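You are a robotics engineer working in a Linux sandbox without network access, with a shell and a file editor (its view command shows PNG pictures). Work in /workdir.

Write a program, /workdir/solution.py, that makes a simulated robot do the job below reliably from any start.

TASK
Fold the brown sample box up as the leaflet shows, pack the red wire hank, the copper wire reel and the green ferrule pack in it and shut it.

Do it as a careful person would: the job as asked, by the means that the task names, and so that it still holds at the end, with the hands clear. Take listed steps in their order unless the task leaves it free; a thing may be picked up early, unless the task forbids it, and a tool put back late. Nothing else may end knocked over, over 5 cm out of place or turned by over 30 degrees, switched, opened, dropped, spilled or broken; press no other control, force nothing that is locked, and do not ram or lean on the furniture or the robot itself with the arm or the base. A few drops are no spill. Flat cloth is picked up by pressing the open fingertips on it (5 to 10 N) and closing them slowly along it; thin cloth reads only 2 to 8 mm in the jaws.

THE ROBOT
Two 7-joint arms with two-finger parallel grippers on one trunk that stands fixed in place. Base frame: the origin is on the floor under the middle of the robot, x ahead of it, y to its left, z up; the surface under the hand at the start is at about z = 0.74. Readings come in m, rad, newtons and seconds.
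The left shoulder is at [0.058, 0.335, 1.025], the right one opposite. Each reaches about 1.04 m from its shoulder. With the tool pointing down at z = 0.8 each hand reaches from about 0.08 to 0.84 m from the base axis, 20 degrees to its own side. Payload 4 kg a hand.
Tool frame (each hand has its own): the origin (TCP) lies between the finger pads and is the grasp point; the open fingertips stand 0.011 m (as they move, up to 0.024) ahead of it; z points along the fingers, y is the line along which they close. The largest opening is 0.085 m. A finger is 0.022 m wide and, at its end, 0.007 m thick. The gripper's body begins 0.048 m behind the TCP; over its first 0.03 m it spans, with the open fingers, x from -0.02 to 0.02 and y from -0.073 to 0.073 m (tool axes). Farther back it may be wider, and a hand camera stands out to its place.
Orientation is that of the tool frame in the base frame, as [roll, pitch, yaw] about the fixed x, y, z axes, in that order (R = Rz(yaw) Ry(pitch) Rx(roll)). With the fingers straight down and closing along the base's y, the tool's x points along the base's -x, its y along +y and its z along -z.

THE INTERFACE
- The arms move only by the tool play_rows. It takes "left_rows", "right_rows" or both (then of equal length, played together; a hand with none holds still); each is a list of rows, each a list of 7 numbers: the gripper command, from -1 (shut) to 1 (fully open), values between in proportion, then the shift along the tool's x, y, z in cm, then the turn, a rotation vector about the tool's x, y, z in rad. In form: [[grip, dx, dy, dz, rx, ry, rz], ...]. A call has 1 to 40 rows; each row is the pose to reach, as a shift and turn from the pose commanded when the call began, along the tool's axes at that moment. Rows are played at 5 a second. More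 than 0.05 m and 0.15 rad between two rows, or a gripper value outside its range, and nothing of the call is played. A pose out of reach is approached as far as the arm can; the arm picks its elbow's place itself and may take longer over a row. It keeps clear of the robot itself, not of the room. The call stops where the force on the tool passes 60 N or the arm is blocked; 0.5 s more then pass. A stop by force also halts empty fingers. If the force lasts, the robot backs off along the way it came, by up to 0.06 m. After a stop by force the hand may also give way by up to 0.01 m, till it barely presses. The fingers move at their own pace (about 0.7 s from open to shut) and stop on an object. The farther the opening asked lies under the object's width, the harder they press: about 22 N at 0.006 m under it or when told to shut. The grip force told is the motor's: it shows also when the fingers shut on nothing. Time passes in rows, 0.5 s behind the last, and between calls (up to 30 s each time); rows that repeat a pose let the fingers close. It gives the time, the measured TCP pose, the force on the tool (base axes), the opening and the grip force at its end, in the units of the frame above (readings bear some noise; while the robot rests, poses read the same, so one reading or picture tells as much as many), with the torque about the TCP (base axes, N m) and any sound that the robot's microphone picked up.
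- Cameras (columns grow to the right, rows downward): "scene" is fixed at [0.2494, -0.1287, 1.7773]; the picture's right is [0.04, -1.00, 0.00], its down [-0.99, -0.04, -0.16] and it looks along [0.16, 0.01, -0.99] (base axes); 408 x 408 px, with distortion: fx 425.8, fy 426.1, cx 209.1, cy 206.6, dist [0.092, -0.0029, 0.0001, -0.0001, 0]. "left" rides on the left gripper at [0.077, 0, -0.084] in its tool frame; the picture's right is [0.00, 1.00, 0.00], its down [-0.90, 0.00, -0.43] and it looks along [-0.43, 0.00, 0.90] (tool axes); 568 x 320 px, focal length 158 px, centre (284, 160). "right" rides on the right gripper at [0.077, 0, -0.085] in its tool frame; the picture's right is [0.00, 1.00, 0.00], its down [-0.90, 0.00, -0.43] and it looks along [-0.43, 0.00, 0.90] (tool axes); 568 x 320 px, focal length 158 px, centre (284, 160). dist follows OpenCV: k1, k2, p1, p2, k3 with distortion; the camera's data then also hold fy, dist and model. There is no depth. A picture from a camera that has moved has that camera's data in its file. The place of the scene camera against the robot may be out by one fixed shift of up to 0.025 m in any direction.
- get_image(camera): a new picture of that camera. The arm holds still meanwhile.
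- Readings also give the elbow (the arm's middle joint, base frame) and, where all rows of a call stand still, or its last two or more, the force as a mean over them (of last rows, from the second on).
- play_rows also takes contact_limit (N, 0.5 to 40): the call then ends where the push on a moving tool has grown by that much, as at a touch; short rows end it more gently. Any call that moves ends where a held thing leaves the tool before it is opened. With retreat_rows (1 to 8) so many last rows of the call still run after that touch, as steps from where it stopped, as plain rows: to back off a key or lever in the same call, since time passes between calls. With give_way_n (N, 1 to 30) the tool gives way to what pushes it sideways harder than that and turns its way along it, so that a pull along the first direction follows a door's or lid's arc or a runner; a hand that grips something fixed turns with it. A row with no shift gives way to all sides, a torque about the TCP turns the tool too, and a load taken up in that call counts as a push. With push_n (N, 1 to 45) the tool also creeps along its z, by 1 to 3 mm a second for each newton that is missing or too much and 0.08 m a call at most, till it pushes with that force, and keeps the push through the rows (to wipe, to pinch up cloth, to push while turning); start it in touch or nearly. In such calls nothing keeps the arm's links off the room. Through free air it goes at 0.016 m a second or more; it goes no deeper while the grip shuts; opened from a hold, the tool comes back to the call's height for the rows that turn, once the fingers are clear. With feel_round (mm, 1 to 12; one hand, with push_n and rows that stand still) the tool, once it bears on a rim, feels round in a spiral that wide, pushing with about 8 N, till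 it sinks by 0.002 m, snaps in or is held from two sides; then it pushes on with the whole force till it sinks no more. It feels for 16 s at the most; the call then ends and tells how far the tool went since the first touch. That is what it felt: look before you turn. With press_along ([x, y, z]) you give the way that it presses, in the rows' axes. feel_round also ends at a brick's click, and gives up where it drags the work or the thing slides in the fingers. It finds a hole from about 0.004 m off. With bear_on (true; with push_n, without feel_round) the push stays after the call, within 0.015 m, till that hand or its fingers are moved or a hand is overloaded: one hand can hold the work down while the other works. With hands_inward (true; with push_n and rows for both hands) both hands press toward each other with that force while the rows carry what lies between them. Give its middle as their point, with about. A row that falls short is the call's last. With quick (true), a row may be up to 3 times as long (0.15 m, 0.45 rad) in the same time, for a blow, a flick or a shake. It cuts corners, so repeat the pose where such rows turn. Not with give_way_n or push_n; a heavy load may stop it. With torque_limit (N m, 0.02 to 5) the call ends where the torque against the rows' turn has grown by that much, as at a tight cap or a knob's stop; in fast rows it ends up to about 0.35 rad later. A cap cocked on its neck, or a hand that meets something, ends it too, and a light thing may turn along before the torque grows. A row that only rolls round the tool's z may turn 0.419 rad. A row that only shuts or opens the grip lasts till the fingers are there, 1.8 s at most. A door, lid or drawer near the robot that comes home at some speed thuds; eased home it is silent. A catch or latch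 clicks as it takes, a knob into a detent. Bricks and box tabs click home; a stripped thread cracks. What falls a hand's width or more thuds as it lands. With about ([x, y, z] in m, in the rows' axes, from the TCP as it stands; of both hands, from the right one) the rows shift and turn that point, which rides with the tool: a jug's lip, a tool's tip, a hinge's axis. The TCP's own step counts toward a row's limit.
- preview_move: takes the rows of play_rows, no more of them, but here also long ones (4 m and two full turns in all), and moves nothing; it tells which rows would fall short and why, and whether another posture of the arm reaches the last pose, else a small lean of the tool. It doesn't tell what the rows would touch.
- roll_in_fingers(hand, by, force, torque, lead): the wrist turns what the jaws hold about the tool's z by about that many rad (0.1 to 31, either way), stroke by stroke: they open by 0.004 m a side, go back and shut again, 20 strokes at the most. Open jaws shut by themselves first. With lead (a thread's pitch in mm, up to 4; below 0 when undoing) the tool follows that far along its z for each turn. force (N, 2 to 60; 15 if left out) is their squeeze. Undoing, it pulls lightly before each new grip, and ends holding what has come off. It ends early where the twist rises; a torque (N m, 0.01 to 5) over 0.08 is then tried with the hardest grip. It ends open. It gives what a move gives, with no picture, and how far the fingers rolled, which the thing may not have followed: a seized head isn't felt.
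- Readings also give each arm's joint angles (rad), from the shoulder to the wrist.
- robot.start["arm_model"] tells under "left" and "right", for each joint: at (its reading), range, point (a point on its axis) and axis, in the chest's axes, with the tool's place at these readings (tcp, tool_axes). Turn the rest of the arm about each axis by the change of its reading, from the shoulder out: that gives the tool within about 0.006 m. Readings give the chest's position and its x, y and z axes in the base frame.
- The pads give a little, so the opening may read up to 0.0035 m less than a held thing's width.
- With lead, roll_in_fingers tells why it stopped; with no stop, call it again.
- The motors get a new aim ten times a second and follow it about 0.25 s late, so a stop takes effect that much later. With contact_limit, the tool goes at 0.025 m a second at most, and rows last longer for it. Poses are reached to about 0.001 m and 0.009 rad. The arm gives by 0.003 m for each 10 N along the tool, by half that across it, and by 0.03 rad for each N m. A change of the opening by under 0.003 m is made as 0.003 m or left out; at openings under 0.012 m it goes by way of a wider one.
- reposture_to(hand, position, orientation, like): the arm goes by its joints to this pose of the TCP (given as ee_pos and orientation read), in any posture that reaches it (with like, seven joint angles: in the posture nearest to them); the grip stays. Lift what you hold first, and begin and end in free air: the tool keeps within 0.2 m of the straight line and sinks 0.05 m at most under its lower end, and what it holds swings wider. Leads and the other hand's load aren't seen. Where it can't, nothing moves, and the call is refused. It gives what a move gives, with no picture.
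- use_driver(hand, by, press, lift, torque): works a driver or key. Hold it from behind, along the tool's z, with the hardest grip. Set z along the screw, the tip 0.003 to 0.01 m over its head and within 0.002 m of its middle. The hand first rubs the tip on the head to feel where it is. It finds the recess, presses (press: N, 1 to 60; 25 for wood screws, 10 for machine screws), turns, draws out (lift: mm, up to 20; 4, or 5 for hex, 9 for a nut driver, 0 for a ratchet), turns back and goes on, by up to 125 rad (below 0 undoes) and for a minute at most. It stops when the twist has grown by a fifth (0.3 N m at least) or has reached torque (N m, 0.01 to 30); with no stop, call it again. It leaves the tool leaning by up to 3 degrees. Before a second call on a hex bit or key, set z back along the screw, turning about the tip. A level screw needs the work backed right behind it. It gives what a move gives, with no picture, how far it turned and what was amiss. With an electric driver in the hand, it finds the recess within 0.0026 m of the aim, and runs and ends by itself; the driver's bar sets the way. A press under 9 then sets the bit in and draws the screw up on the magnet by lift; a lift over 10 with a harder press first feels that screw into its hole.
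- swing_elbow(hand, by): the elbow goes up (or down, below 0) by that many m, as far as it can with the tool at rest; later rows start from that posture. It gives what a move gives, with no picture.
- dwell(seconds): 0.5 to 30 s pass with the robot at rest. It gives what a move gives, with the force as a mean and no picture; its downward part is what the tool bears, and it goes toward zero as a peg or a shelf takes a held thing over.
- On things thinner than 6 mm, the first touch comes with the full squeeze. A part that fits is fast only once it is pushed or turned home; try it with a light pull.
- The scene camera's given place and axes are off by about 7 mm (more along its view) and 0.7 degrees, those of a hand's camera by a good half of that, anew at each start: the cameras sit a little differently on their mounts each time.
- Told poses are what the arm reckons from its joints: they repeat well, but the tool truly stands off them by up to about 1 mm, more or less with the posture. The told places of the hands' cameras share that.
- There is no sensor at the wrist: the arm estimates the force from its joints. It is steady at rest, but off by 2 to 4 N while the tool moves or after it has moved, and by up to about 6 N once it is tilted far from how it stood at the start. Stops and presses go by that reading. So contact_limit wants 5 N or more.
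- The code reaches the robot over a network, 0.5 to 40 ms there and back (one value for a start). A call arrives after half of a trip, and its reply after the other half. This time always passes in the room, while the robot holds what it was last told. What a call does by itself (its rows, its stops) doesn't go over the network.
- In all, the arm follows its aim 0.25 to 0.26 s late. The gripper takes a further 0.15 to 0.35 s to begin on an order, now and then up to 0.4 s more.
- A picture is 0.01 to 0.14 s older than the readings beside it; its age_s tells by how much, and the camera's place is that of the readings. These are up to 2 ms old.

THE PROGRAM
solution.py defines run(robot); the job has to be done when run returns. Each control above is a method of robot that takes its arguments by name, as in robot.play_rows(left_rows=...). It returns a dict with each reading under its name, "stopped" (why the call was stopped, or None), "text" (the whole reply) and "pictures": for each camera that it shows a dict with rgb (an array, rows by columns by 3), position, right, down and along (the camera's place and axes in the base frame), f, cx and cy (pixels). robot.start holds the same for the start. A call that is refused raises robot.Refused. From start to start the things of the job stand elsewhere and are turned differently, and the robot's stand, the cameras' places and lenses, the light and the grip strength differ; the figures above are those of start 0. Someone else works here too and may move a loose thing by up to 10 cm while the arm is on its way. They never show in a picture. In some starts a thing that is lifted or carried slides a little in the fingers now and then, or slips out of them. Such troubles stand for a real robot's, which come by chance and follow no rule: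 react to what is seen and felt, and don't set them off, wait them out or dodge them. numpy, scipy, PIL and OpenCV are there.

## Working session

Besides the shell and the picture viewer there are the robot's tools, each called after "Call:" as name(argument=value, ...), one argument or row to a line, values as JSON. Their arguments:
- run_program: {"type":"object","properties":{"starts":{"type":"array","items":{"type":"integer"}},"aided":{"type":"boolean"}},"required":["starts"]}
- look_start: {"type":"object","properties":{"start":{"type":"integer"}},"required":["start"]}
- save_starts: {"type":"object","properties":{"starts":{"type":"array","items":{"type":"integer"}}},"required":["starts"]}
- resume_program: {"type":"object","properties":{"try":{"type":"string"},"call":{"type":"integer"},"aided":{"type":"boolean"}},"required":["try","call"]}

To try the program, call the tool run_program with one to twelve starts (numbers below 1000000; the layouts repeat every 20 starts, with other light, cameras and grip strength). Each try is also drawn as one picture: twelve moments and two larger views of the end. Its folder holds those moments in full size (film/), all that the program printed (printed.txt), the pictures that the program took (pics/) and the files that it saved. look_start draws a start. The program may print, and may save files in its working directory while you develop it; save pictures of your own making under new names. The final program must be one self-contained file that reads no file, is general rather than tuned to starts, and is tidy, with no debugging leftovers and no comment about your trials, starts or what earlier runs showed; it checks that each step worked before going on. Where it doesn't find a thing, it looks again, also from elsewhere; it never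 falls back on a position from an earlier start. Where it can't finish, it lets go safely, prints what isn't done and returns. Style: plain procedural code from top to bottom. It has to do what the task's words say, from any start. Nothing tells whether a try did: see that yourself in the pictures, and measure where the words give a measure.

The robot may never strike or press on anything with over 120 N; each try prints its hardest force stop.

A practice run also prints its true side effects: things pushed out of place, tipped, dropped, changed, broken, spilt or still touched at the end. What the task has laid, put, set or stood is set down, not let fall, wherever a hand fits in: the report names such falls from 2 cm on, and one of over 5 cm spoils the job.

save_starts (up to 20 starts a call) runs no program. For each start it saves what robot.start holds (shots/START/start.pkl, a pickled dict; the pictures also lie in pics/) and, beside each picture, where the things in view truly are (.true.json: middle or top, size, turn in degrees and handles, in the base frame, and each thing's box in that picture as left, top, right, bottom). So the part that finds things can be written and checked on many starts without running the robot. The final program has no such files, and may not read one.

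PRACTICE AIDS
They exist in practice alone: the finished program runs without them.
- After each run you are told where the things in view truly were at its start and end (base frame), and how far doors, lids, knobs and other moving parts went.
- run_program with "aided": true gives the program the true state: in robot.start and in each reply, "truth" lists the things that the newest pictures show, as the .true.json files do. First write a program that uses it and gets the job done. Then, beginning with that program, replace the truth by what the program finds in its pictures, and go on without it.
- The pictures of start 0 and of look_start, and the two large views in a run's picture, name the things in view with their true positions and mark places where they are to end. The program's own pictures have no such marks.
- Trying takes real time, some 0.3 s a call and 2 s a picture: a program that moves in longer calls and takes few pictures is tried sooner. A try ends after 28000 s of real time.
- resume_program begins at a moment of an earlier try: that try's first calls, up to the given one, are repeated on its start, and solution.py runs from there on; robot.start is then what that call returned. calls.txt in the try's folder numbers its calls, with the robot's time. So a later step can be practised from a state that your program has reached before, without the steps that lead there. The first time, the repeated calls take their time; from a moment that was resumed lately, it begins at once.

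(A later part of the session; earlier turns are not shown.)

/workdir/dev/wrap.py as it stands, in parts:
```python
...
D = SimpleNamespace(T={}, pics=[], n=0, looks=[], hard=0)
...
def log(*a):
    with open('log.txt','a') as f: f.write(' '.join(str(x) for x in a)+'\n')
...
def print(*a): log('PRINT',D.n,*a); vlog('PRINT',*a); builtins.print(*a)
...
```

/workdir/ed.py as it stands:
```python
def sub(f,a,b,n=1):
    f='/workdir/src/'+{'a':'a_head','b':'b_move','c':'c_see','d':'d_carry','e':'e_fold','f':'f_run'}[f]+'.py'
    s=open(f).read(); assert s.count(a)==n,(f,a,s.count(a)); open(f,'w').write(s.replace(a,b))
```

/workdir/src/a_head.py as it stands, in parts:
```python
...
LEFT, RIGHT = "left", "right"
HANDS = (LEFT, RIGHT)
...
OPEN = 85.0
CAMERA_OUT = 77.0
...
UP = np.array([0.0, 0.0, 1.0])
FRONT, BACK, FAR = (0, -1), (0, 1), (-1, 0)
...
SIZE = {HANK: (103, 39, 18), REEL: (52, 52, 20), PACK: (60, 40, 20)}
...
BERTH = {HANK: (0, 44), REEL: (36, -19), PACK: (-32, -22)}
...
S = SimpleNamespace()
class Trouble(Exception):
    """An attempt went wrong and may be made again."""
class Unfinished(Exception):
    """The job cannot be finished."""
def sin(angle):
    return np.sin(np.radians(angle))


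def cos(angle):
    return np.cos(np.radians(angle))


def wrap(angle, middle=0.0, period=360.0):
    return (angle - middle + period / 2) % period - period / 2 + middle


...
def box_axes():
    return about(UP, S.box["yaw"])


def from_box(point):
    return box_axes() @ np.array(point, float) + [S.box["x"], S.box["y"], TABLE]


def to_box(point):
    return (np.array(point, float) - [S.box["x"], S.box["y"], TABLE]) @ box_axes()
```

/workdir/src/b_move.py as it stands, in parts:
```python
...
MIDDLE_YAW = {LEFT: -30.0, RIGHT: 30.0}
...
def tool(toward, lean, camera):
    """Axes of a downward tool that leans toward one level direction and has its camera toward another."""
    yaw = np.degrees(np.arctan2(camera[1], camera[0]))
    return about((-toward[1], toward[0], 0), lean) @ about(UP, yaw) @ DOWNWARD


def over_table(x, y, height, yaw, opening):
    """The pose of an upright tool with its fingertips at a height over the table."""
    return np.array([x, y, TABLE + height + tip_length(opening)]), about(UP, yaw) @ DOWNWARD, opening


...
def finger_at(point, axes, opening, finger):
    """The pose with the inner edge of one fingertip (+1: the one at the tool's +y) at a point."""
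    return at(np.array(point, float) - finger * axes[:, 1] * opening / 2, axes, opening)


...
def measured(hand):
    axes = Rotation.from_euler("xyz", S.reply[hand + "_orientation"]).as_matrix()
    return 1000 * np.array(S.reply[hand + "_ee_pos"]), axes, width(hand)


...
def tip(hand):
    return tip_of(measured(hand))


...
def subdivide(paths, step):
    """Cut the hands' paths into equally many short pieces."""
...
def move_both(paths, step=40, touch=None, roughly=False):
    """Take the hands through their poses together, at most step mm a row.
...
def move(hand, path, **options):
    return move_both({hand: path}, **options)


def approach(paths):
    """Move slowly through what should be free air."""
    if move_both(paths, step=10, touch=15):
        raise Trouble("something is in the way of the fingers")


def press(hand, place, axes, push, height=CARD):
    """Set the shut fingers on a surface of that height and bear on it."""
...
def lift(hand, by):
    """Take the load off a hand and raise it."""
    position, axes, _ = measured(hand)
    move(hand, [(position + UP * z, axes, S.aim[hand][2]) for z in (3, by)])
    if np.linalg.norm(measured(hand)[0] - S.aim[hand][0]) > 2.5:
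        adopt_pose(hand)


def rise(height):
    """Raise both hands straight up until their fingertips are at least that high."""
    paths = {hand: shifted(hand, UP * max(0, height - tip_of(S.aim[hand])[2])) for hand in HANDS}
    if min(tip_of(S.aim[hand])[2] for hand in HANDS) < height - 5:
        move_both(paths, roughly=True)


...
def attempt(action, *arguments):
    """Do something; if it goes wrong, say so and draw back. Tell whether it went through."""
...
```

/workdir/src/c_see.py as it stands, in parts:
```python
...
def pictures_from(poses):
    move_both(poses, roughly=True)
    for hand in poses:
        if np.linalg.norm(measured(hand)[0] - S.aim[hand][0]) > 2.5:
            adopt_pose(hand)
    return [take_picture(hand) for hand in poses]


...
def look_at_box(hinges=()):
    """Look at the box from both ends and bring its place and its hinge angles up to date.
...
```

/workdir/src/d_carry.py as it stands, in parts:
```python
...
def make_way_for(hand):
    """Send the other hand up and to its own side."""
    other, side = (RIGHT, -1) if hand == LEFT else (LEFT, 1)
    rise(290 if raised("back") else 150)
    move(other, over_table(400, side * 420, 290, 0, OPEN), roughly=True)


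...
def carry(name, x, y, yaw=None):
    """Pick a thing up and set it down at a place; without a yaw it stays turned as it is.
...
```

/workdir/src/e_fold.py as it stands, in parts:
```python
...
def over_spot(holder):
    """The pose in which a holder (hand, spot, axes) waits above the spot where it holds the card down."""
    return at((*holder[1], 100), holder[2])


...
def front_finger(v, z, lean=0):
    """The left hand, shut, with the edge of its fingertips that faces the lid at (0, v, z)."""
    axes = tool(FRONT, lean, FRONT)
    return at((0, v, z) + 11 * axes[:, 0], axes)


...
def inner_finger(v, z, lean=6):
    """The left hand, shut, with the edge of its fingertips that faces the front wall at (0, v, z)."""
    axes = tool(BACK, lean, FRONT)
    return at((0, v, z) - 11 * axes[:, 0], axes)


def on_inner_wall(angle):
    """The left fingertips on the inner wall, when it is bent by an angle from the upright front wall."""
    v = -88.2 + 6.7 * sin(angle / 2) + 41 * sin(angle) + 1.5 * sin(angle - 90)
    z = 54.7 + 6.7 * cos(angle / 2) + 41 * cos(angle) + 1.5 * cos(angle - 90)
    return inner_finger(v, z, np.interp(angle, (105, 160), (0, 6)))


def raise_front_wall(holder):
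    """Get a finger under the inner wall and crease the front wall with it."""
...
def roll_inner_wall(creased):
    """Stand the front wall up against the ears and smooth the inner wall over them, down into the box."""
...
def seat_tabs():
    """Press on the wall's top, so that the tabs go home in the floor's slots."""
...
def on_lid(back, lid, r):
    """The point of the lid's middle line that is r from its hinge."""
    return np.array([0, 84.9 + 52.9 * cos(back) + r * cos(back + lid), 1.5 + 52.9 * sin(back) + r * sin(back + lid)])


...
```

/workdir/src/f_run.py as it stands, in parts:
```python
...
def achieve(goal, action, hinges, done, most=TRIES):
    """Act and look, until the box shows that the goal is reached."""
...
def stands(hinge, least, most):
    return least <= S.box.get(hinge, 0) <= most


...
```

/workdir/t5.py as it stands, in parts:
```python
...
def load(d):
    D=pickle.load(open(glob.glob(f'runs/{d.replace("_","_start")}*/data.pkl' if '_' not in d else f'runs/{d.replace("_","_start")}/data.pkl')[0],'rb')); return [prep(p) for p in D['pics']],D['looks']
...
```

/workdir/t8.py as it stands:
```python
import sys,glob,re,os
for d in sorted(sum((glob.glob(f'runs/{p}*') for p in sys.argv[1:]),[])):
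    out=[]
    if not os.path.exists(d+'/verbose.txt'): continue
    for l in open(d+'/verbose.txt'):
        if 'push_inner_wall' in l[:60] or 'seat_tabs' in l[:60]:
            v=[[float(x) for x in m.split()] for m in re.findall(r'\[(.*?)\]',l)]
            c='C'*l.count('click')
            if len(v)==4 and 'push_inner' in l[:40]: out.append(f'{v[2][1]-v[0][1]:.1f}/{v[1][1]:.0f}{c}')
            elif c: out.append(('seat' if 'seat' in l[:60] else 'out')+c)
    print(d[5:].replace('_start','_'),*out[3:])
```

```bash
cd /workdir && python3 - <<'E'
from ed import sub
sub('e','''def roll_inner_wall(creased):''','''def roll_inner_wall():''')
sub('e','''    if creased:
        corner = [(-89.7, 52), (-86, 57), (-78, 58.5), (-70, 57)]
    else:
        move(LEFT, [front_finger(-89.7, 60, 2), front_finger(-89, 70)], step=8)
        corner = [(-88.2 + 17 * sin(angle), 55 + 17 * cos(angle)) for angle in (20, 40, 60, 80)]
''','''    move(LEFT, [front_finger(-89.7, 60, 2), front_finger(-89, 70)], step=8)
    corner = [(-88.2 + 17 * sin(angle), 55 + 17 * cos(angle)) for angle in (20, 40, 60, 80)]
''')
sub('e','''def push_inner_wall():
    """Push the inner wall's foot to the front wall, while the right hand takes up the push."""
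    move(LEFT, [on_inner_wall(angle) for angle in (120, 130, 140, 150, 158)], step=10)
''','''def draw_inner_wall():
    """Press an inner wall that has sprung out again onto the ears, and draw it over them."""
    v = -45 - 53.2 * cos(S.box["front"])
    approach({LEFT: inner_finger(v, 80, 0)})
    way = ((v + 3, 55), (-64, 53), (-58, 48), (-53, 40))
    move(LEFT, [inner_finger(*place, 0) for place in way], step=3)


def push_inner_wall():
    """Push the inner wall's foot to the front wall, while the right hand takes up the push."""
    move(LEFT, [on_inner_wall(angle) for angle in (120, 130, 140, 150, 158)], step=10)
''')
sub('e','''        approach({LEFT: front_finger(-195, 40, 25) if bend < 135 else [inner_finger(-55, 100, 0), on_inner_wall(115)]})
    if bend < 135 or standing < 30:
        S.clicks = 0
        roll_inner_wall(creased=bend > 60)
''','''    if standing < 75:
        S.clicks = 0
    if standing < 30 or bend < 60:
        roll_inner_wall()
    else:
        draw_inner_wall()
''')
sub('e','''    move(LEFT, front_finger(-185, 14, 25))
    swing''','''    approach({LEFT: [front_finger(-195, 40, 25), front_finger(-185, 14, 25)]})
    swing''')
E
cat > dev/sprung.py <<'E'

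_ffw=fold_front_wall
@stage
def fold_front_wall():
    D.n=NCALL
    S.aim={h:(*measured(h)[:2],0) for h in HANDS}; S.box.update(front=90,top=86,inner=93)
    hinges = [{"front": range(0, 91, 10), "top": (3, 30, 55, 86), "inner": (0, 20, 40, 65, 93)}]
    look_at_box(hinges)
    achieve("locking the front wall", fold_front, hinges, lambda: stands("front", 82, 98) and S.clicks >= 2, most=3)
E
sed 's/NCALL/186/' dev/sprung.py > dev/sprung1.py; ./mk from=052_47:fold_front_wall stop=fold_back_wall x=sprung1; grep -n "def fold_front():" -A22 src/e_fold.py
```

```text
resume /workdir/runs/052_start47 call 138
200:def fold_front():
201-    holder = (RIGHT, (0, 42), tool(BACK, 20, BACK))
202-    standing, bend = S.box.get("front", 0), S.box.get("top", 0) + S.box.get("inner", 0)
203-    if standing < 30:
204-        raise_front_wall(holder)
205-    else:
206-        move_both({RIGHT: over_spot(holder), LEFT: front_finger(-195, 130, 25)})
207-        press(*holder, 33)
208-    if standing < 75:
209-        S.clicks = 0
210-    if standing < 30 or bend < 60:
211-        roll_inner_wall()
212-    else:
213-        draw_inner_wall()
214-    push_inner_wall()
215-    seat_tabs()
216-    lift(RIGHT, 120)
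217-
218-
219-def on_lid(back, lid, r):
220-    """The point of the lid's middle line that is r from its hinge."""
221-    return np.array([0, 84.9 + 52.9 * cos(back) + r * cos(back + lid), 1.5 + 52.9 * sin(back) + r * sin(back + lid)])
222-
```

Call:
resume_program(
  try="053_start47",
  call=186,
  aided=true,
)

```text
start 47: the program ran to its end; ended at 533 s after 102 calls; force stops 0; side effects: none; picture: runs/054_start47/film.png
truly, at the start (base frame, m): brown sample box middle [0.479, -0.018, 0.741], turned 171.0 degrees; red wire hank middle [0.74, 0.173, 0.749], turned 18.0 degrees; brown sample box inside top [0.478, -0.02, 0.743], turned 171.0 degrees; copper wire reel middle [0.456, 0.357, 0.75], turned -61.0 degrees; green ferrule pack middle [0.437, 0.241, 0.75], turned 76.0 degrees; brown sample box left back ear middle [0.569, -0.145, 0.741], turned to 0.0 degrees (shut 90.0, open 0.0); brown sample box back wall middle [0.462, -0.13, 0.741], turned to -0.0 degrees (shut 90.0, open 0.0); brown sample box left side middle [0.586, -0.034, 0.741], turned to -0.0 degrees (shut 90.0, open 0.0); brown sample box left lid wing middle [0.542, -0.255, 0.741], turned to 0.0 degrees (shut 90.0, open 0.0); brown sample box lid middle [0.446, -0.237, 0.741], turned to 0.0 degrees (shut 90.0, open 0.0); brown sample box right back ear middle [0.355, -0.113, 0.741], turned to 0.0 degrees (shut 90.0, open 0.0); brown sample box right lid wing middle [0.349, -0.226, 0.741], turned to 0.0 degrees (shut 90.0, open 0.0); brown sample box right side middle [0.372, -0.002, 0.741], turned to -0.0 degrees (shut 90.0, open 0.0); brown sample box left front ear middle [0.602, 0.077, 0.741], turned to -0.0 degrees (shut 90.0, open 0.0); brown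 sample box lid flap middle [0.43, -0.339, 0.741], turned to 0.0 degrees (shut 90.0, open 0.0); brown sample box inner wall middle [0.504, 0.153, 0.741], turned to -0.0 degrees (shut 90.0, open 0.0)
truly, at the end (base frame, m): brown sample box middle [0.52, -0.052, 0.741], turned 177.0 degrees; red wire hank middle [0.74, 0.173, 0.749], turned 18.0 degrees; brown sample box inside top [0.52, -0.054, 0.743], turned 177.0 degrees; copper wire reel middle [0.456, 0.357, 0.75], turned -61.0 degrees; green ferrule pack middle [0.52, 0.287, 0.75], turned 76.0 degrees; brown sample box inner wall middle [0.525, 0.051, 0.797], turned to 52.6 degrees (shut 90.0, open 0.0); brown sample box wall top middle [0.526, 0.074, 0.78], turned to 54.1 degrees (shut 90.0, open 0.0); brown sample box left front ear middle [0.577, 0.027, 0.769], turned to 92.4 degrees (shut 90.0, open 0.0); brown sample box right front ear middle [0.472, 0.032, 0.768], turned to 93.2 degrees (shut 90.0, open 0.0); brown sample box front wall middle [0.525, 0.054, 0.759], turned to 41.2 degrees (shut 90.0, open 0.0); brown sample box lid middle [0.508, -0.273, 0.742], turned to -0.2 degrees (shut 90.0, open 0.0); brown sample box left back ear middle [0.569, -0.137, 0.769], turned to 92.5 degrees (shut 90.0, open 0.0); brown sample box right side middle [0.439, -0.048, 0.768], turned to 90.5 degrees (shut 90.0, open 0.0); brown sample box left side middle [0.602, -0.056, 0.768], turned to 88.1 degrees (shut 90.0, open 0.0); brown sample box right back ear middle [0.464, -0.131, 0.768], turned to 93.5 degrees (shut 90.0, open 0.0); brown sample box back wall middle [0.514, -0.165, 0.742], turned to 0.2 degrees (shut 90.0, open 0.0)
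truly, parts that move: brown sample box left back ear turns from 90 (shut) to 0 (open) degrees: 0 at the start, 0 to 92.7 on the way, 92.5 at the end; brown sample box back wall turns from 90 (shut) to 0 (open) degrees: -0 at the start, -0 to 0.6 on the way, 0.2 at the end; brown sample box left side turns from 90 (shut) to 0 (open) degrees: -0 at the start, -0 to 90.2 on the way, 88.1 at the end; brown sample box left lid wing turns from 90 (shut) to 0 (open) degrees: 0 at the start, 0 to 0 on the way, 0 at the end; brown sample box lid turns from 90 (shut) to 0 (open) degrees: 0 at the start, -0.7 to 0 on the way, -0.2 at the end; brown sample box right back ear turns from 90 (shut) to 0 (open) degrees: 0 at the start, 0 to 93.6 on the way, 93.5 at the end; brown sample box right lid wing turns from 90 (shut) to 0 (open) degrees: 0 at the start, 0 to 0 on the way, 0 at the end; brown sample box right side turns from 90 (shut) to 0 (open) degrees: -0 at the start, -0 to 90.5 on the way, 90.5 at the end
Not done: locking the front wall, and the steps after it.
```

```bash
cd /workdir && ./lg 054 200; python3 t8.py 054; ./vb 054_47 186 228 "take_pic\|pictures_from\|rise:\|press:" | cut -c1-170
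```

```text
/workdir/runs/054_start47
===== fold_front_wall call 138 t 381.9
look(2s) n=190 q=[0.99, 0.99] box [519.4 -54.1 176.8] err [ 0.2 -1.1 -0.2] front=52/52 top=67/53 inner=30/53 s+=92/90 e+-=93/93 e++=92/94 s-=89/88 e--=95/92 e-+=92/93
look(1s) n=223 q=[0.99, 0.99] box [519.9 -54. 176.9] err [ 0.5 -1. -0. ] front=41/41 top=41/54 inner=61/53
look(2s) n=255 q=[0.98, 0.94] box [520.1 -54. 176.9] err [ 0.3 -0.9 -0. ] top=62/54 inner=38/53
look(2s) n=287 q=[0.98, 0.95] box [519.9 -54.9 177. ] err [ 0.1 -1. -0.1] 
PRINT 287 Not done: locking the front wall, and the steps after it.
END 288 533.2 {'inner': 52.6, 'top': 54.1, 'front': 41.2, 'e--': 92.4, 'e+-': 93.2, 'e-+': 92.5, 'e++': 93.5, 's+': 90.5, 's-': 88.1, 'back': 0.2, 'lid': -0.2}
 red [-207.8 -239.2 9. ]
 cop [ 85.5 -408. 10. ]
 gre [ 17.9 -341.5 10. ]
054_47 115.0/-0 120.6/-0 117.9/-1 100.2/-1 105.4/-0 110.8/-1 115.9/-0 113.9/-1 101.0/-2 106.6/-2 111.5/-2 116.7/-1 115.1/-2
191 fold_front:1173 l [-0.7 -204.5 125.3] F[-1.4 1.2 0.] w0.0 r [0. 41.5 100.1] F[-0.8 1.1 0.3] w0.0 
198 draw_inner_wall:1133 l [0.4 -66.6 80.4] F[-0.2 -1. -0.3] w0.0 
199 draw_inner_wall:1135 l [0.3 -41.6 40.5] F[0.1 -1.8 2.2] w0.0 
200 push_inner_wall:1140 l [0.8 -53.8 17.8] F[-1.3 -1.2 2.5] w0.0 
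201 push_inner_wall:1141 l [0. -54. 7.7] F[-0.8 -1.4 0.5] w0.0 
202 push_inner_wall:1143 r [-0.8 41.2 5.4] F[3.9 2.3 40.6] w0.0 
203 push_inner_wall:1148 l [0.1 -59. 8.8] F[-0.5 -0.9 1.] w0.0 r [-0.8 41.2 5.4] F[3.2 -2.1 39.9] w0.0 
204 push_inner_wall:1148 l [0.2 -63.5 10.] F[-0.4 -1.4 2.5] w0.0 r [-0.8 41.2 5.4] F[3.2 -2. 40.] w0.0 
205 push_inner_wall:1148 l [0.4 -68.9 10.7] F[0.3 -1.2 0.6] w0.0 r [-0.8 41.2 5.4] F[3.1 -2. 39.9] w0.0 front=48
206 push_inner_wall:1148 l [0.4 -73.8 11.8] F[-0.9 -0.2 0.8] w0.0 r [-0.8 41.2 5.4] F[3.2 -2. 40.] w0.0 front=45 inner=50 top=51
207 push_inner_wall:1148 l [0.9 -79.4 12.2] F[-0.8 -0. 1.5] w0.0 r [-0.8 41.2 5.5] F[2.9 -3.6 39.7] w0.0 front=41
208 push_inner_wall:1154 l [1.7 -76.7 9.9] F[0.8 -0.7 2.] w0.0 r [-0.9 41.2 5.4] F[3.8 2.4 40.6] w0.0 
209 push_inner_wall:1155 l [1.2 -59.6 78.4] F[-1. -1.9 0.6] w0.0 
210 seat_tabs:1161 l [0.6 -86.6 76.2] F[-2.1 0.2 0.7] w0.0 
217 seat_tabs:1163 e+-=95
218 lift:349 l [0.9 -87.6 116.2] F[-0.5 -0.7 -0.2] w0.0 inner=53 top=54 e+-=93 front=41 e--=92
219 lift:349 r [-0.7 40.4 125.7] F[0.2 0.3 -0.3] w0.0 
224 fold_front:1173 l [-0.3 -204.7 126.7] F[-0.4 0.2 2.1] w0.0 r [-0.1 42.2 100.4] F[-0.8 1.7 0.4] w0.0 
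```

```bash
cd /workdir && python3 - <<'E'
import re
from ed import sub
s=open('src/e_fold.py').read()
a=s.index('def draw_inner_wall():'); b=s.index('def push_inner_wall():')
s=s[:a]+s[b:]
a=s.index('def fold_front():'); b=s.index('def on_lid(')
s=s[:a]+'''def pinch_front_wall():
    """Take a creased front wall that is not locked between the fingers, and squeeze the inner wall home."""
    def around(angle, r, opening, lean):
        axes = tool(FRONT, lean, FAR)
        place = (0, -88.2 - r * cos(angle) - 1.5 * sin(angle), 1.5 + r * sin(angle) - 1.5 * cos(angle))
        return finger_at(place, axes, opening, -np.sign(axes[1, 1]))

    position, axes, opening = around(S.box["front"] - 12, 38, 64, 42)
    move(LEFT, (position - 110 * axes[:, 2], axes, opening))
    approach({LEFT: (position, axes, opening)})
    fold = ((40, 60, 30), (40, 45, 15), (38, 45, 0), (25, 42, 0), (22, 30, 0), (14, 22, 0), (12, 22, 0))
    move(LEFT, [around(89, *place) for place in fold], step=5)
    position, axes, _ = around(90, 11, 11, 0)
    move(LEFT, [(position, axes, 0)] * 10)
    move(LEFT, [(position + z * UP, axes, 22) for z in (0, 0, 0, 80)], step=15)


def fold_front():
    holder = (RIGHT, (0, 42), tool(BACK, 20, BACK))
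    standing, bend = S.box.get("front", 0), S.box.get("top", 0) + S.box.get("inner", 0)
    if standing < 82:
        S.clicks = 0
    if standing < 30:
        raise_front_wall(holder)
    else:
        move_both({RIGHT: over_spot(holder), LEFT: front_finger(-195, 130, 25)})
        press(*holder, 33)
    if standing < 30 or bend < 60:
        roll_inner_wall()
        push_inner_wall()
    else:
        pinch_front_wall()
    seat_tabs()
    lift(RIGHT, 120)


'''+s[b:]
open('src/e_fold.py','w').write(s)
E
./mk from=052_47:fold_front_wall stop=fold_back_wall x=sprung1
```

```text
resume /workdir/runs/052_start47 call 138
```

Call:
resume_program(
  try="053_start47",
  call=186,
  aided=true,
)

```text
start 47: the program ran to its end; ended at 434 s after 32 calls; force stops 0; side effects: none; picture: runs/055_start47/film.png
truly, at the start (base frame, m): brown sample box middle [0.479, -0.018, 0.741], turned 171.0 degrees; red wire hank middle [0.74, 0.173, 0.749], turned 18.0 degrees; brown sample box inside top [0.478, -0.02, 0.743], turned 171.0 degrees; copper wire reel middle [0.456, 0.357, 0.75], turned -61.0 degrees; green ferrule pack middle [0.437, 0.241, 0.75], turned 76.0 degrees; brown sample box left back ear middle [0.569, -0.145, 0.741], turned to 0.0 degrees (shut 90.0, open 0.0); brown sample box back wall middle [0.462, -0.13, 0.741], turned to -0.0 degrees (shut 90.0, open 0.0); brown sample box left side middle [0.586, -0.034, 0.741], turned to -0.0 degrees (shut 90.0, open 0.0); brown sample box left lid wing middle [0.542, -0.255, 0.741], turned to 0.0 degrees (shut 90.0, open 0.0); brown sample box lid middle [0.446, -0.237, 0.741], turned to 0.0 degrees (shut 90.0, open 0.0); brown sample box right back ear middle [0.355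, -0.113, 0.741], turned to 0.0 degrees (shut 90.0, open 0.0); brown sample box right lid wing middle [0.349, -0.226, 0.741], turned to 0.0 degrees (shut 90.0, open 0.0); brown sample box right side middle [0.372, -0.002, 0.741], turned to -0.0 degrees (shut 90.0, open 0.0); brown sample box left front ear middle [0.602, 0.077, 0.741], turned to -0.0 degrees (shut 90.0, open 0.0); brown sample box lid flap middle [0.43, -0.339, 0.741], turned to 0.0 degrees (shut 90.0, open 0.0); brown sample box inner wall middle [0.504, 0.153, 0.741], turned to -0.0 degrees (shut 90.0, open 0.0)
truly, at the end (base frame, m): brown sample box middle [0.52, -0.052, 0.741], turned 177.0 degrees; red wire hank middle [0.74, 0.173, 0.749], turned 18.0 degrees; brown sample box inside top [0.52, -0.054, 0.743], turned 177.0 degrees; copper wire reel middle [0.456, 0.357, 0.75], turned -61.0 degrees; green ferrule pack middle [0.52, 0.287, 0.75], turned 76.0 degrees; brown sample box wall top middle [0.525, 0.031, 0.795], turned to 88.2 degrees (shut 90.0, open 0.0); brown sample box front wall middle [0.525, 0.035, 0.768], turned to 89.5 degrees (shut 90.0, open 0.0); brown sample box inner wall middle [0.524, 0.027, 0.769], turned to 91.0 degrees (shut 90.0, open 0.0); brown sample box lid middle [0.507, -0.273, 0.742], turned to -0.2 degrees (shut 90.0, open 0.0); brown sample box right side middle [0.438, -0.047, 0.768], turned to 90.2 degrees (shut 90.0, open 0.0); brown sample box left side middle [0.601, -0.057, 0.768], turned to 89.2 degrees (shut 90.0, open 0.0); brown sample box left back ear middle [0.567, -0.137, 0.768], turned to 92.5 degrees (shut 90.0, open 0.0); brown sample box right back ear middle [0.463, -0.13, 0.768], turned to 93.5 degrees (shut 90.0, open 0.0); brown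 sample box back wall middle [0.513, -0.165, 0.742], turned to 0.1 degrees (shut 90.0, open 0.0); brown sample box left lid wing middle [0.604, -0.282, 0.742], turned to 0.1 degrees (shut 90.0, open 0.0); brown sample box right lid wing middle [0.409, -0.271, 0.742], turned to 0.0 degrees (shut 90.0, open 0.0)
truly, parts that move: brown sample box left back ear turns from 90 (shut) to 0 (open) degrees: 0 at the start, 0 to 92.6 on the way, 92.5 at the end; brown sample box back wall turns from 90 (shut) to 0 (open) degrees: -0 at the start, -0 to 0.4 on the way, 0.1 at the end; brown sample box left side turns from 90 (shut) to 0 (open) degrees: -0 at the start, -0 to 89.2 on the way, 89.2 at the end; brown sample box left lid wing turns from 90 (shut) to 0 (open) degrees: 0 at the start, 0 to 0.1 on the way, 0.1 at the end; brown sample box lid turns from 90 (shut) to 0 (open) degrees: 0 at the start, -0.5 to 0 on the way, -0.2 at the end; brown sample box right back ear turns from 90 (shut) to 0 (open) degrees: 0 at the start, 0 to 93.6 on the way, 93.5 at the end; brown sample box right lid wing turns from 90 (shut) to 0 (open) degrees: 0 at the start, 0 to 0 on the way, 0 at the end; brown sample box right side turns from 90 (shut) to 0 (open) degrees: -0 at the start, -0 to 90.2 on the way, 90.2 at the end
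Not done: dev stop, and the steps after it.
```

```bash
cd /workdir && ./lg 055 200; ./vb 055_47 186 222 "take_pic\|pictures_from\|rise:\|press:" | cut -c1-170
```

```text
/workdir/runs/055_start47
===== fold_front_wall call 138 t 381.9
look(1s) n=190 q=[1.0, 0.99] box [519.4 -54.1 176.8] err [ 0.1 -1. -0.2] front=52/52 top=67/53 inner=30/53 s+=92/90 e+-=93/93 e++=92/94 s-=89/88 e--=95/92 e-+=92/93
 TEXT 200 pinch_front_wall:1170 stopped in row 20 (left hand): the held thing left the tool; the commanded pose is now the measured one
 TEXT 207 press:343 heard: click, click
look(2s) n=217 q=[1.0, 1.0] box [519.8 -55. 176.6] err [ 0.1 -1.1 0. ] front=90/90 top=60/88 inner=38/91 e+-=93/90 e--=95/90
PRINT 217 Not done: dev stop, and the steps after it.
END 218 433.5 {'inner': 91.0, 'top': 88.2, 'front': 89.5, 'e--': 89.6, 'e-+': 92.5, 'e++': 93.5, 's+': 90.2, 's-': 89.2, 'back': 0.1, 'lid': -0.2, 'w-': 0.1, 'e+-': 89.6, 'w+': 0.0}
 red [-206.3 -240.7 9. ]
 cop [ 88. -407.6 10. ]
 gre [ 20. -341.5 10. ]
191 fold_front:1184 l [0. -204.4 125.6] F[-2.4 2.1 -0.2] w0.0 r [-0.1 41.7 99.8] F[-0.8 1. 0.1] w0.0 
198 pinch_front_wall:1167 l [-0.4 -168.3 129.1] F[-1.8 -0.5 -0.1] w64.7 
199 pinch_front_wall:1168 l [0.7 -94.9 46.9] F[-1. -1.3 1.2] w64.7 
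200 pinch_front_wall:1170 l [-0.2 -79.3 16.2] F[-0.6 -1. 1.2] w22.7 inner=78 front=89 top=83 e--=90 e+-=90 stopped in row 20 (left hand): the held thing left the tool
201 pinch_front_wall:1170 l [-0.5 -79.6 14.] F[-1.6 -1.7 0.7] w22.1 r [-0.8 42. 5.5] F[2.6 2.2 34.9] w0.0 inner=86 top=78
202 pinch_front_wall:1172 l [-0.6 -85.8 14.8] F[-1.3 -3.7 5.7] w9.2 inner=109 top=72
203 pinch_front_wall:1173 l [-0.2 -84.3 93.3] F[-1.1 -1.4 1.1] w22.4 top=76 inner=102
204 seat_tabs:1153 l [-0.3 -87. 75.3] F[0.8 -0.3 0.2] w0.0 
211 seat_tabs:1155 
212 lift:349 l [-0.8 -86.2 115.7] F[-0.2 -0.9 0.2] w0.0 
213 lift:349 r [-1.2 41.7 124.5] F[-0.5 1.7 0.6] w0.0 
```

```bash
cd /workdir && python3 - <<'E'
from ed import sub
sub('e','''    S.box.update(front=90, top=86, inner=93)
    move(RIGHT, [shifted''','''    move(RIGHT, [shifted''')
sub('e','''    if standing < 30 or bend < 60:
        roll_inner_wall()
        push_inner_wall()
    else:
        pinch_front_wall()
    seat_tabs()''','''    if standing > 82 or (standing > 30 and bend > 60):
        pinch_front_wall()
    else:
        roll_inner_wall()
        push_inner_wall()
    S.box.update(front=90, top=88, inner=91)
    seat_tabs()''')
E
sed 's/NCALL/187/' dev/sprung.py > dev/sprung1.py; ./mk from=052_47:fold_front_wall stop=fold_back_wall x=sprung1; cat dev/drop.py; python3 - <<'E'
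import json,glob
f=sorted(glob.glob('/workdir/shots/0/pics/*scene.true.json'))[0]
for t in json.load(open(f))['things'] if isinstance(json.load(open(f)),dict) else json.load(open(f)):
    if 'sample box' not in t['name']: print(t)
E
```

```text
resume /workdir/runs/052_start47 call 138

_move=move
DROPS={HANK:[(-10,-58,20)],REEL:[(20,-52,0)],PACK:[(-25,-125,10),(25,-30,30)]}
def move(hand,path,**o):
    import sys
    f=sys._getframe(1)
    if f.f_code.co_name=='go' and o.get('step')==20 and DROPS.get(f.f_locals['name']):
        u,v,a=DROPS[f.f_locals['name']].pop(0); x,y,_=from_box((u,v,0))
        p=over_table(x,y,75,wrap(S.box['yaw']+a,MIDDLE_YAW[hand],180),40)
        _move(hand,[shifted(hand,40*UP),(p[0],p[1],0)],step=20); _move(hand,[(p[0],p[1],70)]*3); _move(hand,[(p[0],p[1],0)])
        raise Trouble('dev drop')
    return _move(hand,path,**o)
{'name': 'red wire hank', 'centre': [0.586, 0.092, 0.749], 'size': [0.103, 0.039, 0.018], 'yaw': -84.0, 'tilt': 0, 'foot_top_z': [0.74, 0.758], 'box': [116, 121, 157, 138]}
{'name': 'copper wire reel', 'centre': [0.373, 0.048, 0.75], 'size': [0.052, 0.052, 0.02], 'yaw': -59.0, 'tilt': 0, 'foot_top_z': [0.74, 0.76], 'box': [137, 202, 159, 224]}
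{'name': 'green ferrule pack', 'centre': [0.354, 0.144, 0.75], 'size': [0.06, 0.04, 0.02], 'yaw': 111.0, 'tilt': 0, 'foot_top_z': [0.74, 0.76], 'box': [93, 207, 123, 231]}
{'name': 'leaflet', 'centre': [0.77, -0.162, 0.873], 'size': [0.42, 0.193, 0.265], 'yaw': -90.0, 'tilt': 0, 'foot_top_z': [0.74, 1.005], 'box': [146, -4, 351, 105]}
```

Call:
resume_program(
  try="052_start47",
  call=187,
  aided=true,
)

```text
start 47: the program ran to its end; ended at 435 s after 31 calls; force stops 0; side effects: none; picture: runs/056_start47/film.png
truly, at the start (base frame, m): brown sample box middle [0.479, -0.018, 0.741], turned 171.0 degrees; red wire hank middle [0.74, 0.173, 0.749], turned 18.0 degrees; brown sample box inside top [0.478, -0.02, 0.743], turned 171.0 degrees; copper wire reel middle [0.456, 0.357, 0.75], turned -61.0 degrees; green ferrule pack middle [0.437, 0.241, 0.75], turned 76.0 degrees; brown sample box left back ear middle [0.569, -0.145, 0.741], turned to 0.0 degrees (shut 90.0, open 0.0); brown sample box back wall middle [0.462, -0.13, 0.741], turned to -0.0 degrees (shut 90.0, open 0.0); brown sample box left side middle [0.586, -0.034, 0.741], turned to -0.0 degrees (shut 90.0, open 0.0); brown sample box left lid wing middle [0.542, -0.255, 0.741], turned to 0.0 degrees (shut 90.0, open 0.0); brown sample box lid middle [0.446, -0.237, 0.741], turned to 0.0 degrees (shut 90.0, open 0.0); brown sample box right back ear middle [0.355, -0.113, 0.741], turned to 0.0 degrees (shut 90.0, open 0.0); brown sample box right lid wing middle [0.349, -0.226, 0.741], turned to 0.0 degrees (shut 90.0, open 0.0); brown sample box right side middle [0.372, -0.002, 0.741], turned to -0.0 degrees (shut 90.0, open 0.0); brown sample box left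 front ear middle [0.602, 0.077, 0.741], turned to -0.0 degrees (shut 90.0, open 0.0); brown sample box lid flap middle [0.43, -0.339, 0.741], turned to 0.0 degrees (shut 90.0, open 0.0); brown sample box inner wall middle [0.504, 0.153, 0.741], turned to -0.0 degrees (shut 90.0, open 0.0)
truly, at the end (base frame, m): brown sample box middle [0.52, -0.051, 0.741], turned 177.0 degrees; red wire hank middle [0.74, 0.173, 0.749], turned 18.0 degrees; brown sample box inside top [0.52, -0.053, 0.743], turned 177.0 degrees; copper wire reel middle [0.456, 0.357, 0.75], turned -61.0 degrees; green ferrule pack middle [0.52, 0.287, 0.75], turned 76.0 degrees; brown sample box wall top middle [0.525, 0.032, 0.795], turned to 87.2 degrees (shut 90.0, open 0.0); brown sample box front wall middle [0.525, 0.035, 0.768], turned to 89.5 degrees (shut 90.0, open 0.0); brown sample box inner wall middle [0.525, 0.028, 0.769], turned to 92.0 degrees (shut 90.0, open 0.0); brown sample box lid middle [0.508, -0.272, 0.742], turned to -0.3 degrees (shut 90.0, open 0.0); brown sample box right side middle [0.439, -0.047, 0.768], turned to 89.8 degrees (shut 90.0, open 0.0); brown sample box left side middle [0.602, -0.056, 0.768], turned to 89.1 degrees (shut 90.0, open 0.0); brown sample box left back ear middle [0.568, -0.136, 0.768], turned to 92.6 degrees (shut 90.0, open 0.0); brown sample box right back ear middle [0.463, -0.13, 0.768], turned to 93.5 degrees (shut 90.0, open 0.0); brown sample box back wall middle [0.514, -0.164, 0.742], turned to 0.2 degrees (shut 90.0, open 0.0); brown sample box left lid wing middle [0.605, -0.281, 0.742], turned to 0.1 degrees (shut 90.0, open 0.0); brown sample box right lid wing middle [0.41, -0.27, 0.742], turned to 0.0 degrees (shut 90.0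, open 0.0)
truly, parts that move: brown sample box left back ear turns from 90 (shut) to 0 (open) degrees: 0 at the start, 0 to 92.7 on the way, 92.6 at the end; brown sample box back wall turns from 90 (shut) to 0 (open) degrees: -0 at the start, -0 to 0.5 on the way, 0.2 at the end; brown sample box left side turns from 90 (shut) to 0 (open) degrees: -0 at the start, -0 to 89.9 on the way, 89.1 at the end; brown sample box left lid wing turns from 90 (shut) to 0 (open) degrees: 0 at the start, 0 to 0.1 on the way, 0.1 at the end; brown sample box lid turns from 90 (shut) to 0 (open) degrees: 0 at the start, -0.6 to 0 on the way, -0.3 at the end; brown sample box right back ear turns from 90 (shut) to 0 (open) degrees: 0 at the start, 0 to 93.6 on the way, 93.5 at the end; brown sample box right lid wing turns from 90 (shut) to 0 (open) degrees: 0 at the start, 0 to 0 on the way, 0 at the end; brown sample box right side turns from 90 (shut) to 0 (open) degrees: -0 at the start, -0 to 89.9 on the way, 89.8 at the end
Not done: dev stop, and the steps after it.
```

```bash
cd /workdir && ./lg 056 200; ./vb 056_47 197 212 "take_pic\|pictures_from\|rise:\|press:" | cut -c1-170
```

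```text
/workdir/runs/056_start47
===== fold_front_wall call 138 t 382.4
look(2s) n=191 q=[1.0, 1.0] box [520.1 -54.1 176.7] err [ 0.1 -1. -0.1] front=92/90 top=93/70 inner=93/108 s+=91/90 e+-=93/90 e++=92/94 s-=90/89 e--=95/90 e-+=92/93
 TEXT 207 press:343 heard: click, click
look(2s) n=217 q=[1.0, 1.0] box [520.4 -54.3 176.7] err [ 0.3 -1.2 -0.1] top=92/87 inner=91/92
PRINT 217 Not done: dev stop, and the steps after it.
END 218 434.8 {'top': 87.2, 'inner': 92.0, 'front': 89.5, 'e--': 89.6, 'e+-': 89.6, 'e++': 93.5, 'e-+': 92.6, 's+': 89.8, 's-': 89.1, 'back': 0.2, 'lid': -0.3, 'w-': 0.1}
 red [-206. -239.7 9. ]
 cop [ 88.2 -406.9 10. ]
 gre [ 20.2 -340.7 10. ]
199 pinch_front_wall:1166 l [0.9 -146.6 142.3] F[-2.4 0.7 2.1] w64.1 
200 pinch_front_wall:1167 l [1.1 -72.3 60.3] F[-1.4 -0.5 0.4] w64.1 
201 pinch_front_wall:1169 l [-0.2 -80.3 15.1] F[-0.7 -4.4 3.6] w21.6 inner=89 top=74
202 pinch_front_wall:1171 l [0.7 -86.3 14.1] F[-1.1 -4. 4.5] w9.2 inner=109 top=71
203 pinch_front_wall:1172 l [1.1 -83.5 93.8] F[-0.8 -0.4 -0.1] w22.4 top=74 inner=106
204 seat_tabs:1152 l [1. -87. 75.6] F[-0.4 -0.1 1.3] w0.0 
211 seat_tabs:1154 
212 lift:349 l [0.4 -84.8 115.7] F[0.6 -1.2 1.9] w0.0 
```

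```bash
cd /workdir && cat > dev/dropx.py <<'E'

rng=np.random.default_rng(SEED)
_move=move; D.drop=None
def move(hand,path,**o):
    import sys
    f=sys._getframe(1)
    if f.f_code.co_name=='go' and o.get('step')==20 and D.drop is not None:
        v,D.drop=D.drop,None
        fine=subdivide({hand:path},20)[hand]
        k=int(np.argmin([abs(to_box(p[0])[1]-v) for p in fine])); sh=box_axes()@(0,v-to_box(fine[k][0])[1],0)
        _move(hand,[(p[0]+sh*(i>1),p[1],0) for i,p in enumerate(fine[:k+1])],step=25)
        p=S.aim[hand]; _move(hand,[(p[0],p[1],70)]*3); _move(hand,[(p[0],p[1],0)]*3)
        raise Trouble('dev drop')
    return _move(hand,path,**o)
def tru(name):
    t=D.T[name]; return f"{name[:3]} {to_box(np.array(t['centre'])*1000)} yaw {wrap(t['yaw']-S.box['yaw'],0,180):.0f} tilt {t['tilt']} z {np.array(t['foot_top_z'])*1000-740}"
def truth_home(name,home):
    t=D.T[name]; x,y,z=np.array(t['centre'])*1000; z-=740
    S.things[name]=(x,y,t['yaw'])
    if t['tilt']<8 or t['tilt']>172:
        if z<16: return carry(name,*home)
    yaw=wrap(t['yaw'],MIDDLE_YAW[LEFT],180); rise(150)
    move(LEFT,over_table(x,y,130,yaw,0)); move(LEFT,over_table(x,y,6,yaw,0),step=5,touch=5)
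    u,v,_=to_box((x,y,0)); h=tip(LEFT)[2]-2
    move(LEFT,over_table(*from_box((u,v+(40 if v>-85 else -40),0))[:2],h,yaw,0),step=6); lift(LEFT,100)
@stage
def pack_things():
    homes={k:S.things[k][:2] for k in SIZE}; live=list(SIZE); D.trials=[]
    for i in range(NTRIAL):
        if not live: break
        name=live[i%len(live)]; D.drop=v=rng.uniform(-115,-55)
        attempt(lambda:carry(name,*from_box((*BERTH[name],0))[:2],yaw=S.box['yaw'])); D.drop=None
        attempt(look_at_box); x,y,_=np.array(D.T[name]['centre'])*1000+rng.normal(0,8,3); n0=len(D.pics); make_way_for(LEFT)
        for dx,dy in ((0,0),(0,45),(0,-45),(-45,0),(45,0)): pictures_from({LEFT:over_table(x-CAMERA_OUT+dx,y+dy,125,0,OPEN)})
        log('TEXT DROP',i,f'{v:.0f}',tru(name),'pics',n0); D.looks.append(dict(tag='drop',name=name,pics=(n0,len(D.pics)),T=dict(D.T),after=dict(S.box),mount=S.mount,bias=S.edge_bias,room=S.room,near=(x,y)))
        for k in range(5):
            attempt(truth_home,name,homes[name]); attempt(look_at_box)
            x,y,_=np.array(D.T[name]['centre'])*1000; pictures_from({LEFT:over_table(x-CAMERA_OUT,y,200,0,OPEN)})
            if np.hypot(*(np.array(D.T[name]['centre'][:2])*1000-homes[name]))<20: break
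        else: live.remove(name); log('TEXT GIVEUP',tru(name))
    raise Unfinished('dev stop')
E
sed 's/SEED/1/;s/NTRIAL/24/' dev/dropx.py > dev/dropx1.py; ./mk from=052_40:pack_things x=dropx1
```

```text
resume /workdir/runs/052_start40 call 351
```

```bash
cd /workdir && ls && cat mk && cat dev/dropx.py && wc -l src/*
```

```text
dev
ed.py
fit.py
geo.py
geo2.py
lg
ls_
m0.png
m1.png
mk
pics
pv
pz
runs
shots
solution.py
src
src_old
start0
t1.py
t2.py
t3.py
t4.py
t5.py
t6.py
t7.py
t8.py
tab.py
tab2.py
top.py
v.png
v2.png
vb
#!/usr/bin/env python3
# mk [final] [stop=stage] [from=run:stage] [x=extra]
import sys,glob,pickle,zlib,base64
a=dict((x.split('=')+[1])[:2] for x in sys.argv[1:])
s=''.join(open(f).read() for f in sorted(glob.glob('/workdir/src/*.py')))
if 'final' not in a:
    R=None
    if 'from' in a:
        r,st=a['from'].split(':'); d=glob.glob('/workdir/runs/'+(r.replace('_','_start') if '_' in r else r+'*'))[0]
        n,S=pickle.load(open(f'{d}/state_{st}.pkl','rb')); R=(st,base64.b64encode(zlib.compress(pickle.dumps(S))).decode(),n); print('resume',d,'call',n)
    s+=f"\nRESUME={R!r}\nSTOP={a.get('stop')!r}\n"+open('/workdir/dev/wrap.py').read()
    if 'x' in a: s+=open(f"/workdir/dev/{a['x']}.py").read()
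open('/workdir/solution.py','w').write(s); compile(s,'solution.py','exec')

rng=np.random.default_rng(SEED)
_move=move; D.drop=None
def move(hand,path,**o):
    import sys
    f=sys._getframe(1)
    if f.f_code.co_name=='go' and o.get('step')==20 and D.drop is not None:
        v,D.drop=D.drop,None
        fine=subdivide({hand:path},20)[hand]
        k=int(np.argmin([abs(to_box(p[0])[1]-v) for p in fine])); sh=box_axes()@(0,v-to_box(fine[k][0])[1],0)
        _move(hand,[(p[0]+sh*(i>1),p[1],0) for i,p in enumerate(fine[:k+1])],step=25)
        p=S.aim[hand]; _move(hand,[(p[0],p[1],70)]*3); _move(hand,[(p[0],p[1],0)]*3)
        raise Trouble('dev drop')
    return _move(hand,path,**o)
def tru(name):
    t=D.T[name]; return f"{name[:3]} {to_box(np.array(t['centre'])*1000)} yaw {wrap(t['yaw']-S.box['yaw'],0,180):.0f} tilt {t['tilt']} z {np.array(t['foot_top_z'])*1000-740}"
def truth_home(name,home):
    t=D.T[name]; x,y,z=np.array(t['centre'])*1000; z-=740
    S.things[name]=(x,y,t['yaw'])
    if t['tilt']<8 or t['tilt']>172:
        if z<16: return carry(name,*home)
    yaw=wrap(t['yaw'],MIDDLE_YAW[LEFT],180); rise(150)
    move(LEFT,over_table(x,y,130,yaw,0)); move(LEFT,over_table(x,y,6,yaw,0),step=5,touch=5)
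    u,v,_=to_box((x,y,0)); h=tip(LEFT)[2]-2
    move(LEFT,over_table(*from_box((u,v+(40 if v>-85 else -40),0))[:2],h,yaw,0),step=6); lift(LEFT,100)
@stage
def pack_things():
    homes={k:S.things[k][:2] for k in SIZE}; live=list(SIZE); D.trials=[]
    for i in range(NTRIAL):
        if not live: break
        name=live[i%len(live)]; D.drop=v=rng.uniform(-115,-55)
        attempt(lambda:carry(name,*from_box((*BERTH[name],0))[:2],yaw=S.box['yaw'])); D.drop=None
        attempt(look_at_box); x,y,_=np.array(D.T[name]['centre'])*1000+rng.normal(0,8,3); n0=len(D.pics); make_way_for(LEFT)
        for dx,dy in ((0,0),(0,45),(0,-45),(-45,0),(45,0)): pictures_from({LEFT:over_table(x-CAMERA_OUT+dx,y+dy,125,0,OPEN)})
        log('TEXT DROP',i,f'{v:.0f}',tru(name),'pics',n0); D.looks.append(dict(tag='drop',name=name,pics=(n0,len(D.pics)),T=dict(D.T),after=dict(S.box),mount=S.mount,bias=S.edge_bias,room=S.room,near=(x,y)))
        for k in range(5):
            attempt(truth_home,name,homes[name]); attempt(look_at_box)
            x,y,_=np.array(D.T[name]['centre'])*1000; pictures_from({LEFT:over_table(x-CAMERA_OUT,y,200,0,OPEN)})
            if np.hypot(*(np.array(D.T[name]['centre'][:2])*1000-homes[name]))<20: break
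        else: live.remove(name); log('TEXT GIVEUP',tru(name))
    raise Unfinished('dev stop')
  160 src/a_head.py
  235 src/b_move.py
  320 src/c_see.py
  252 src/d_carry.py
  409 src/e_fold.py
   90 src/f_run.py
 1466 total
```

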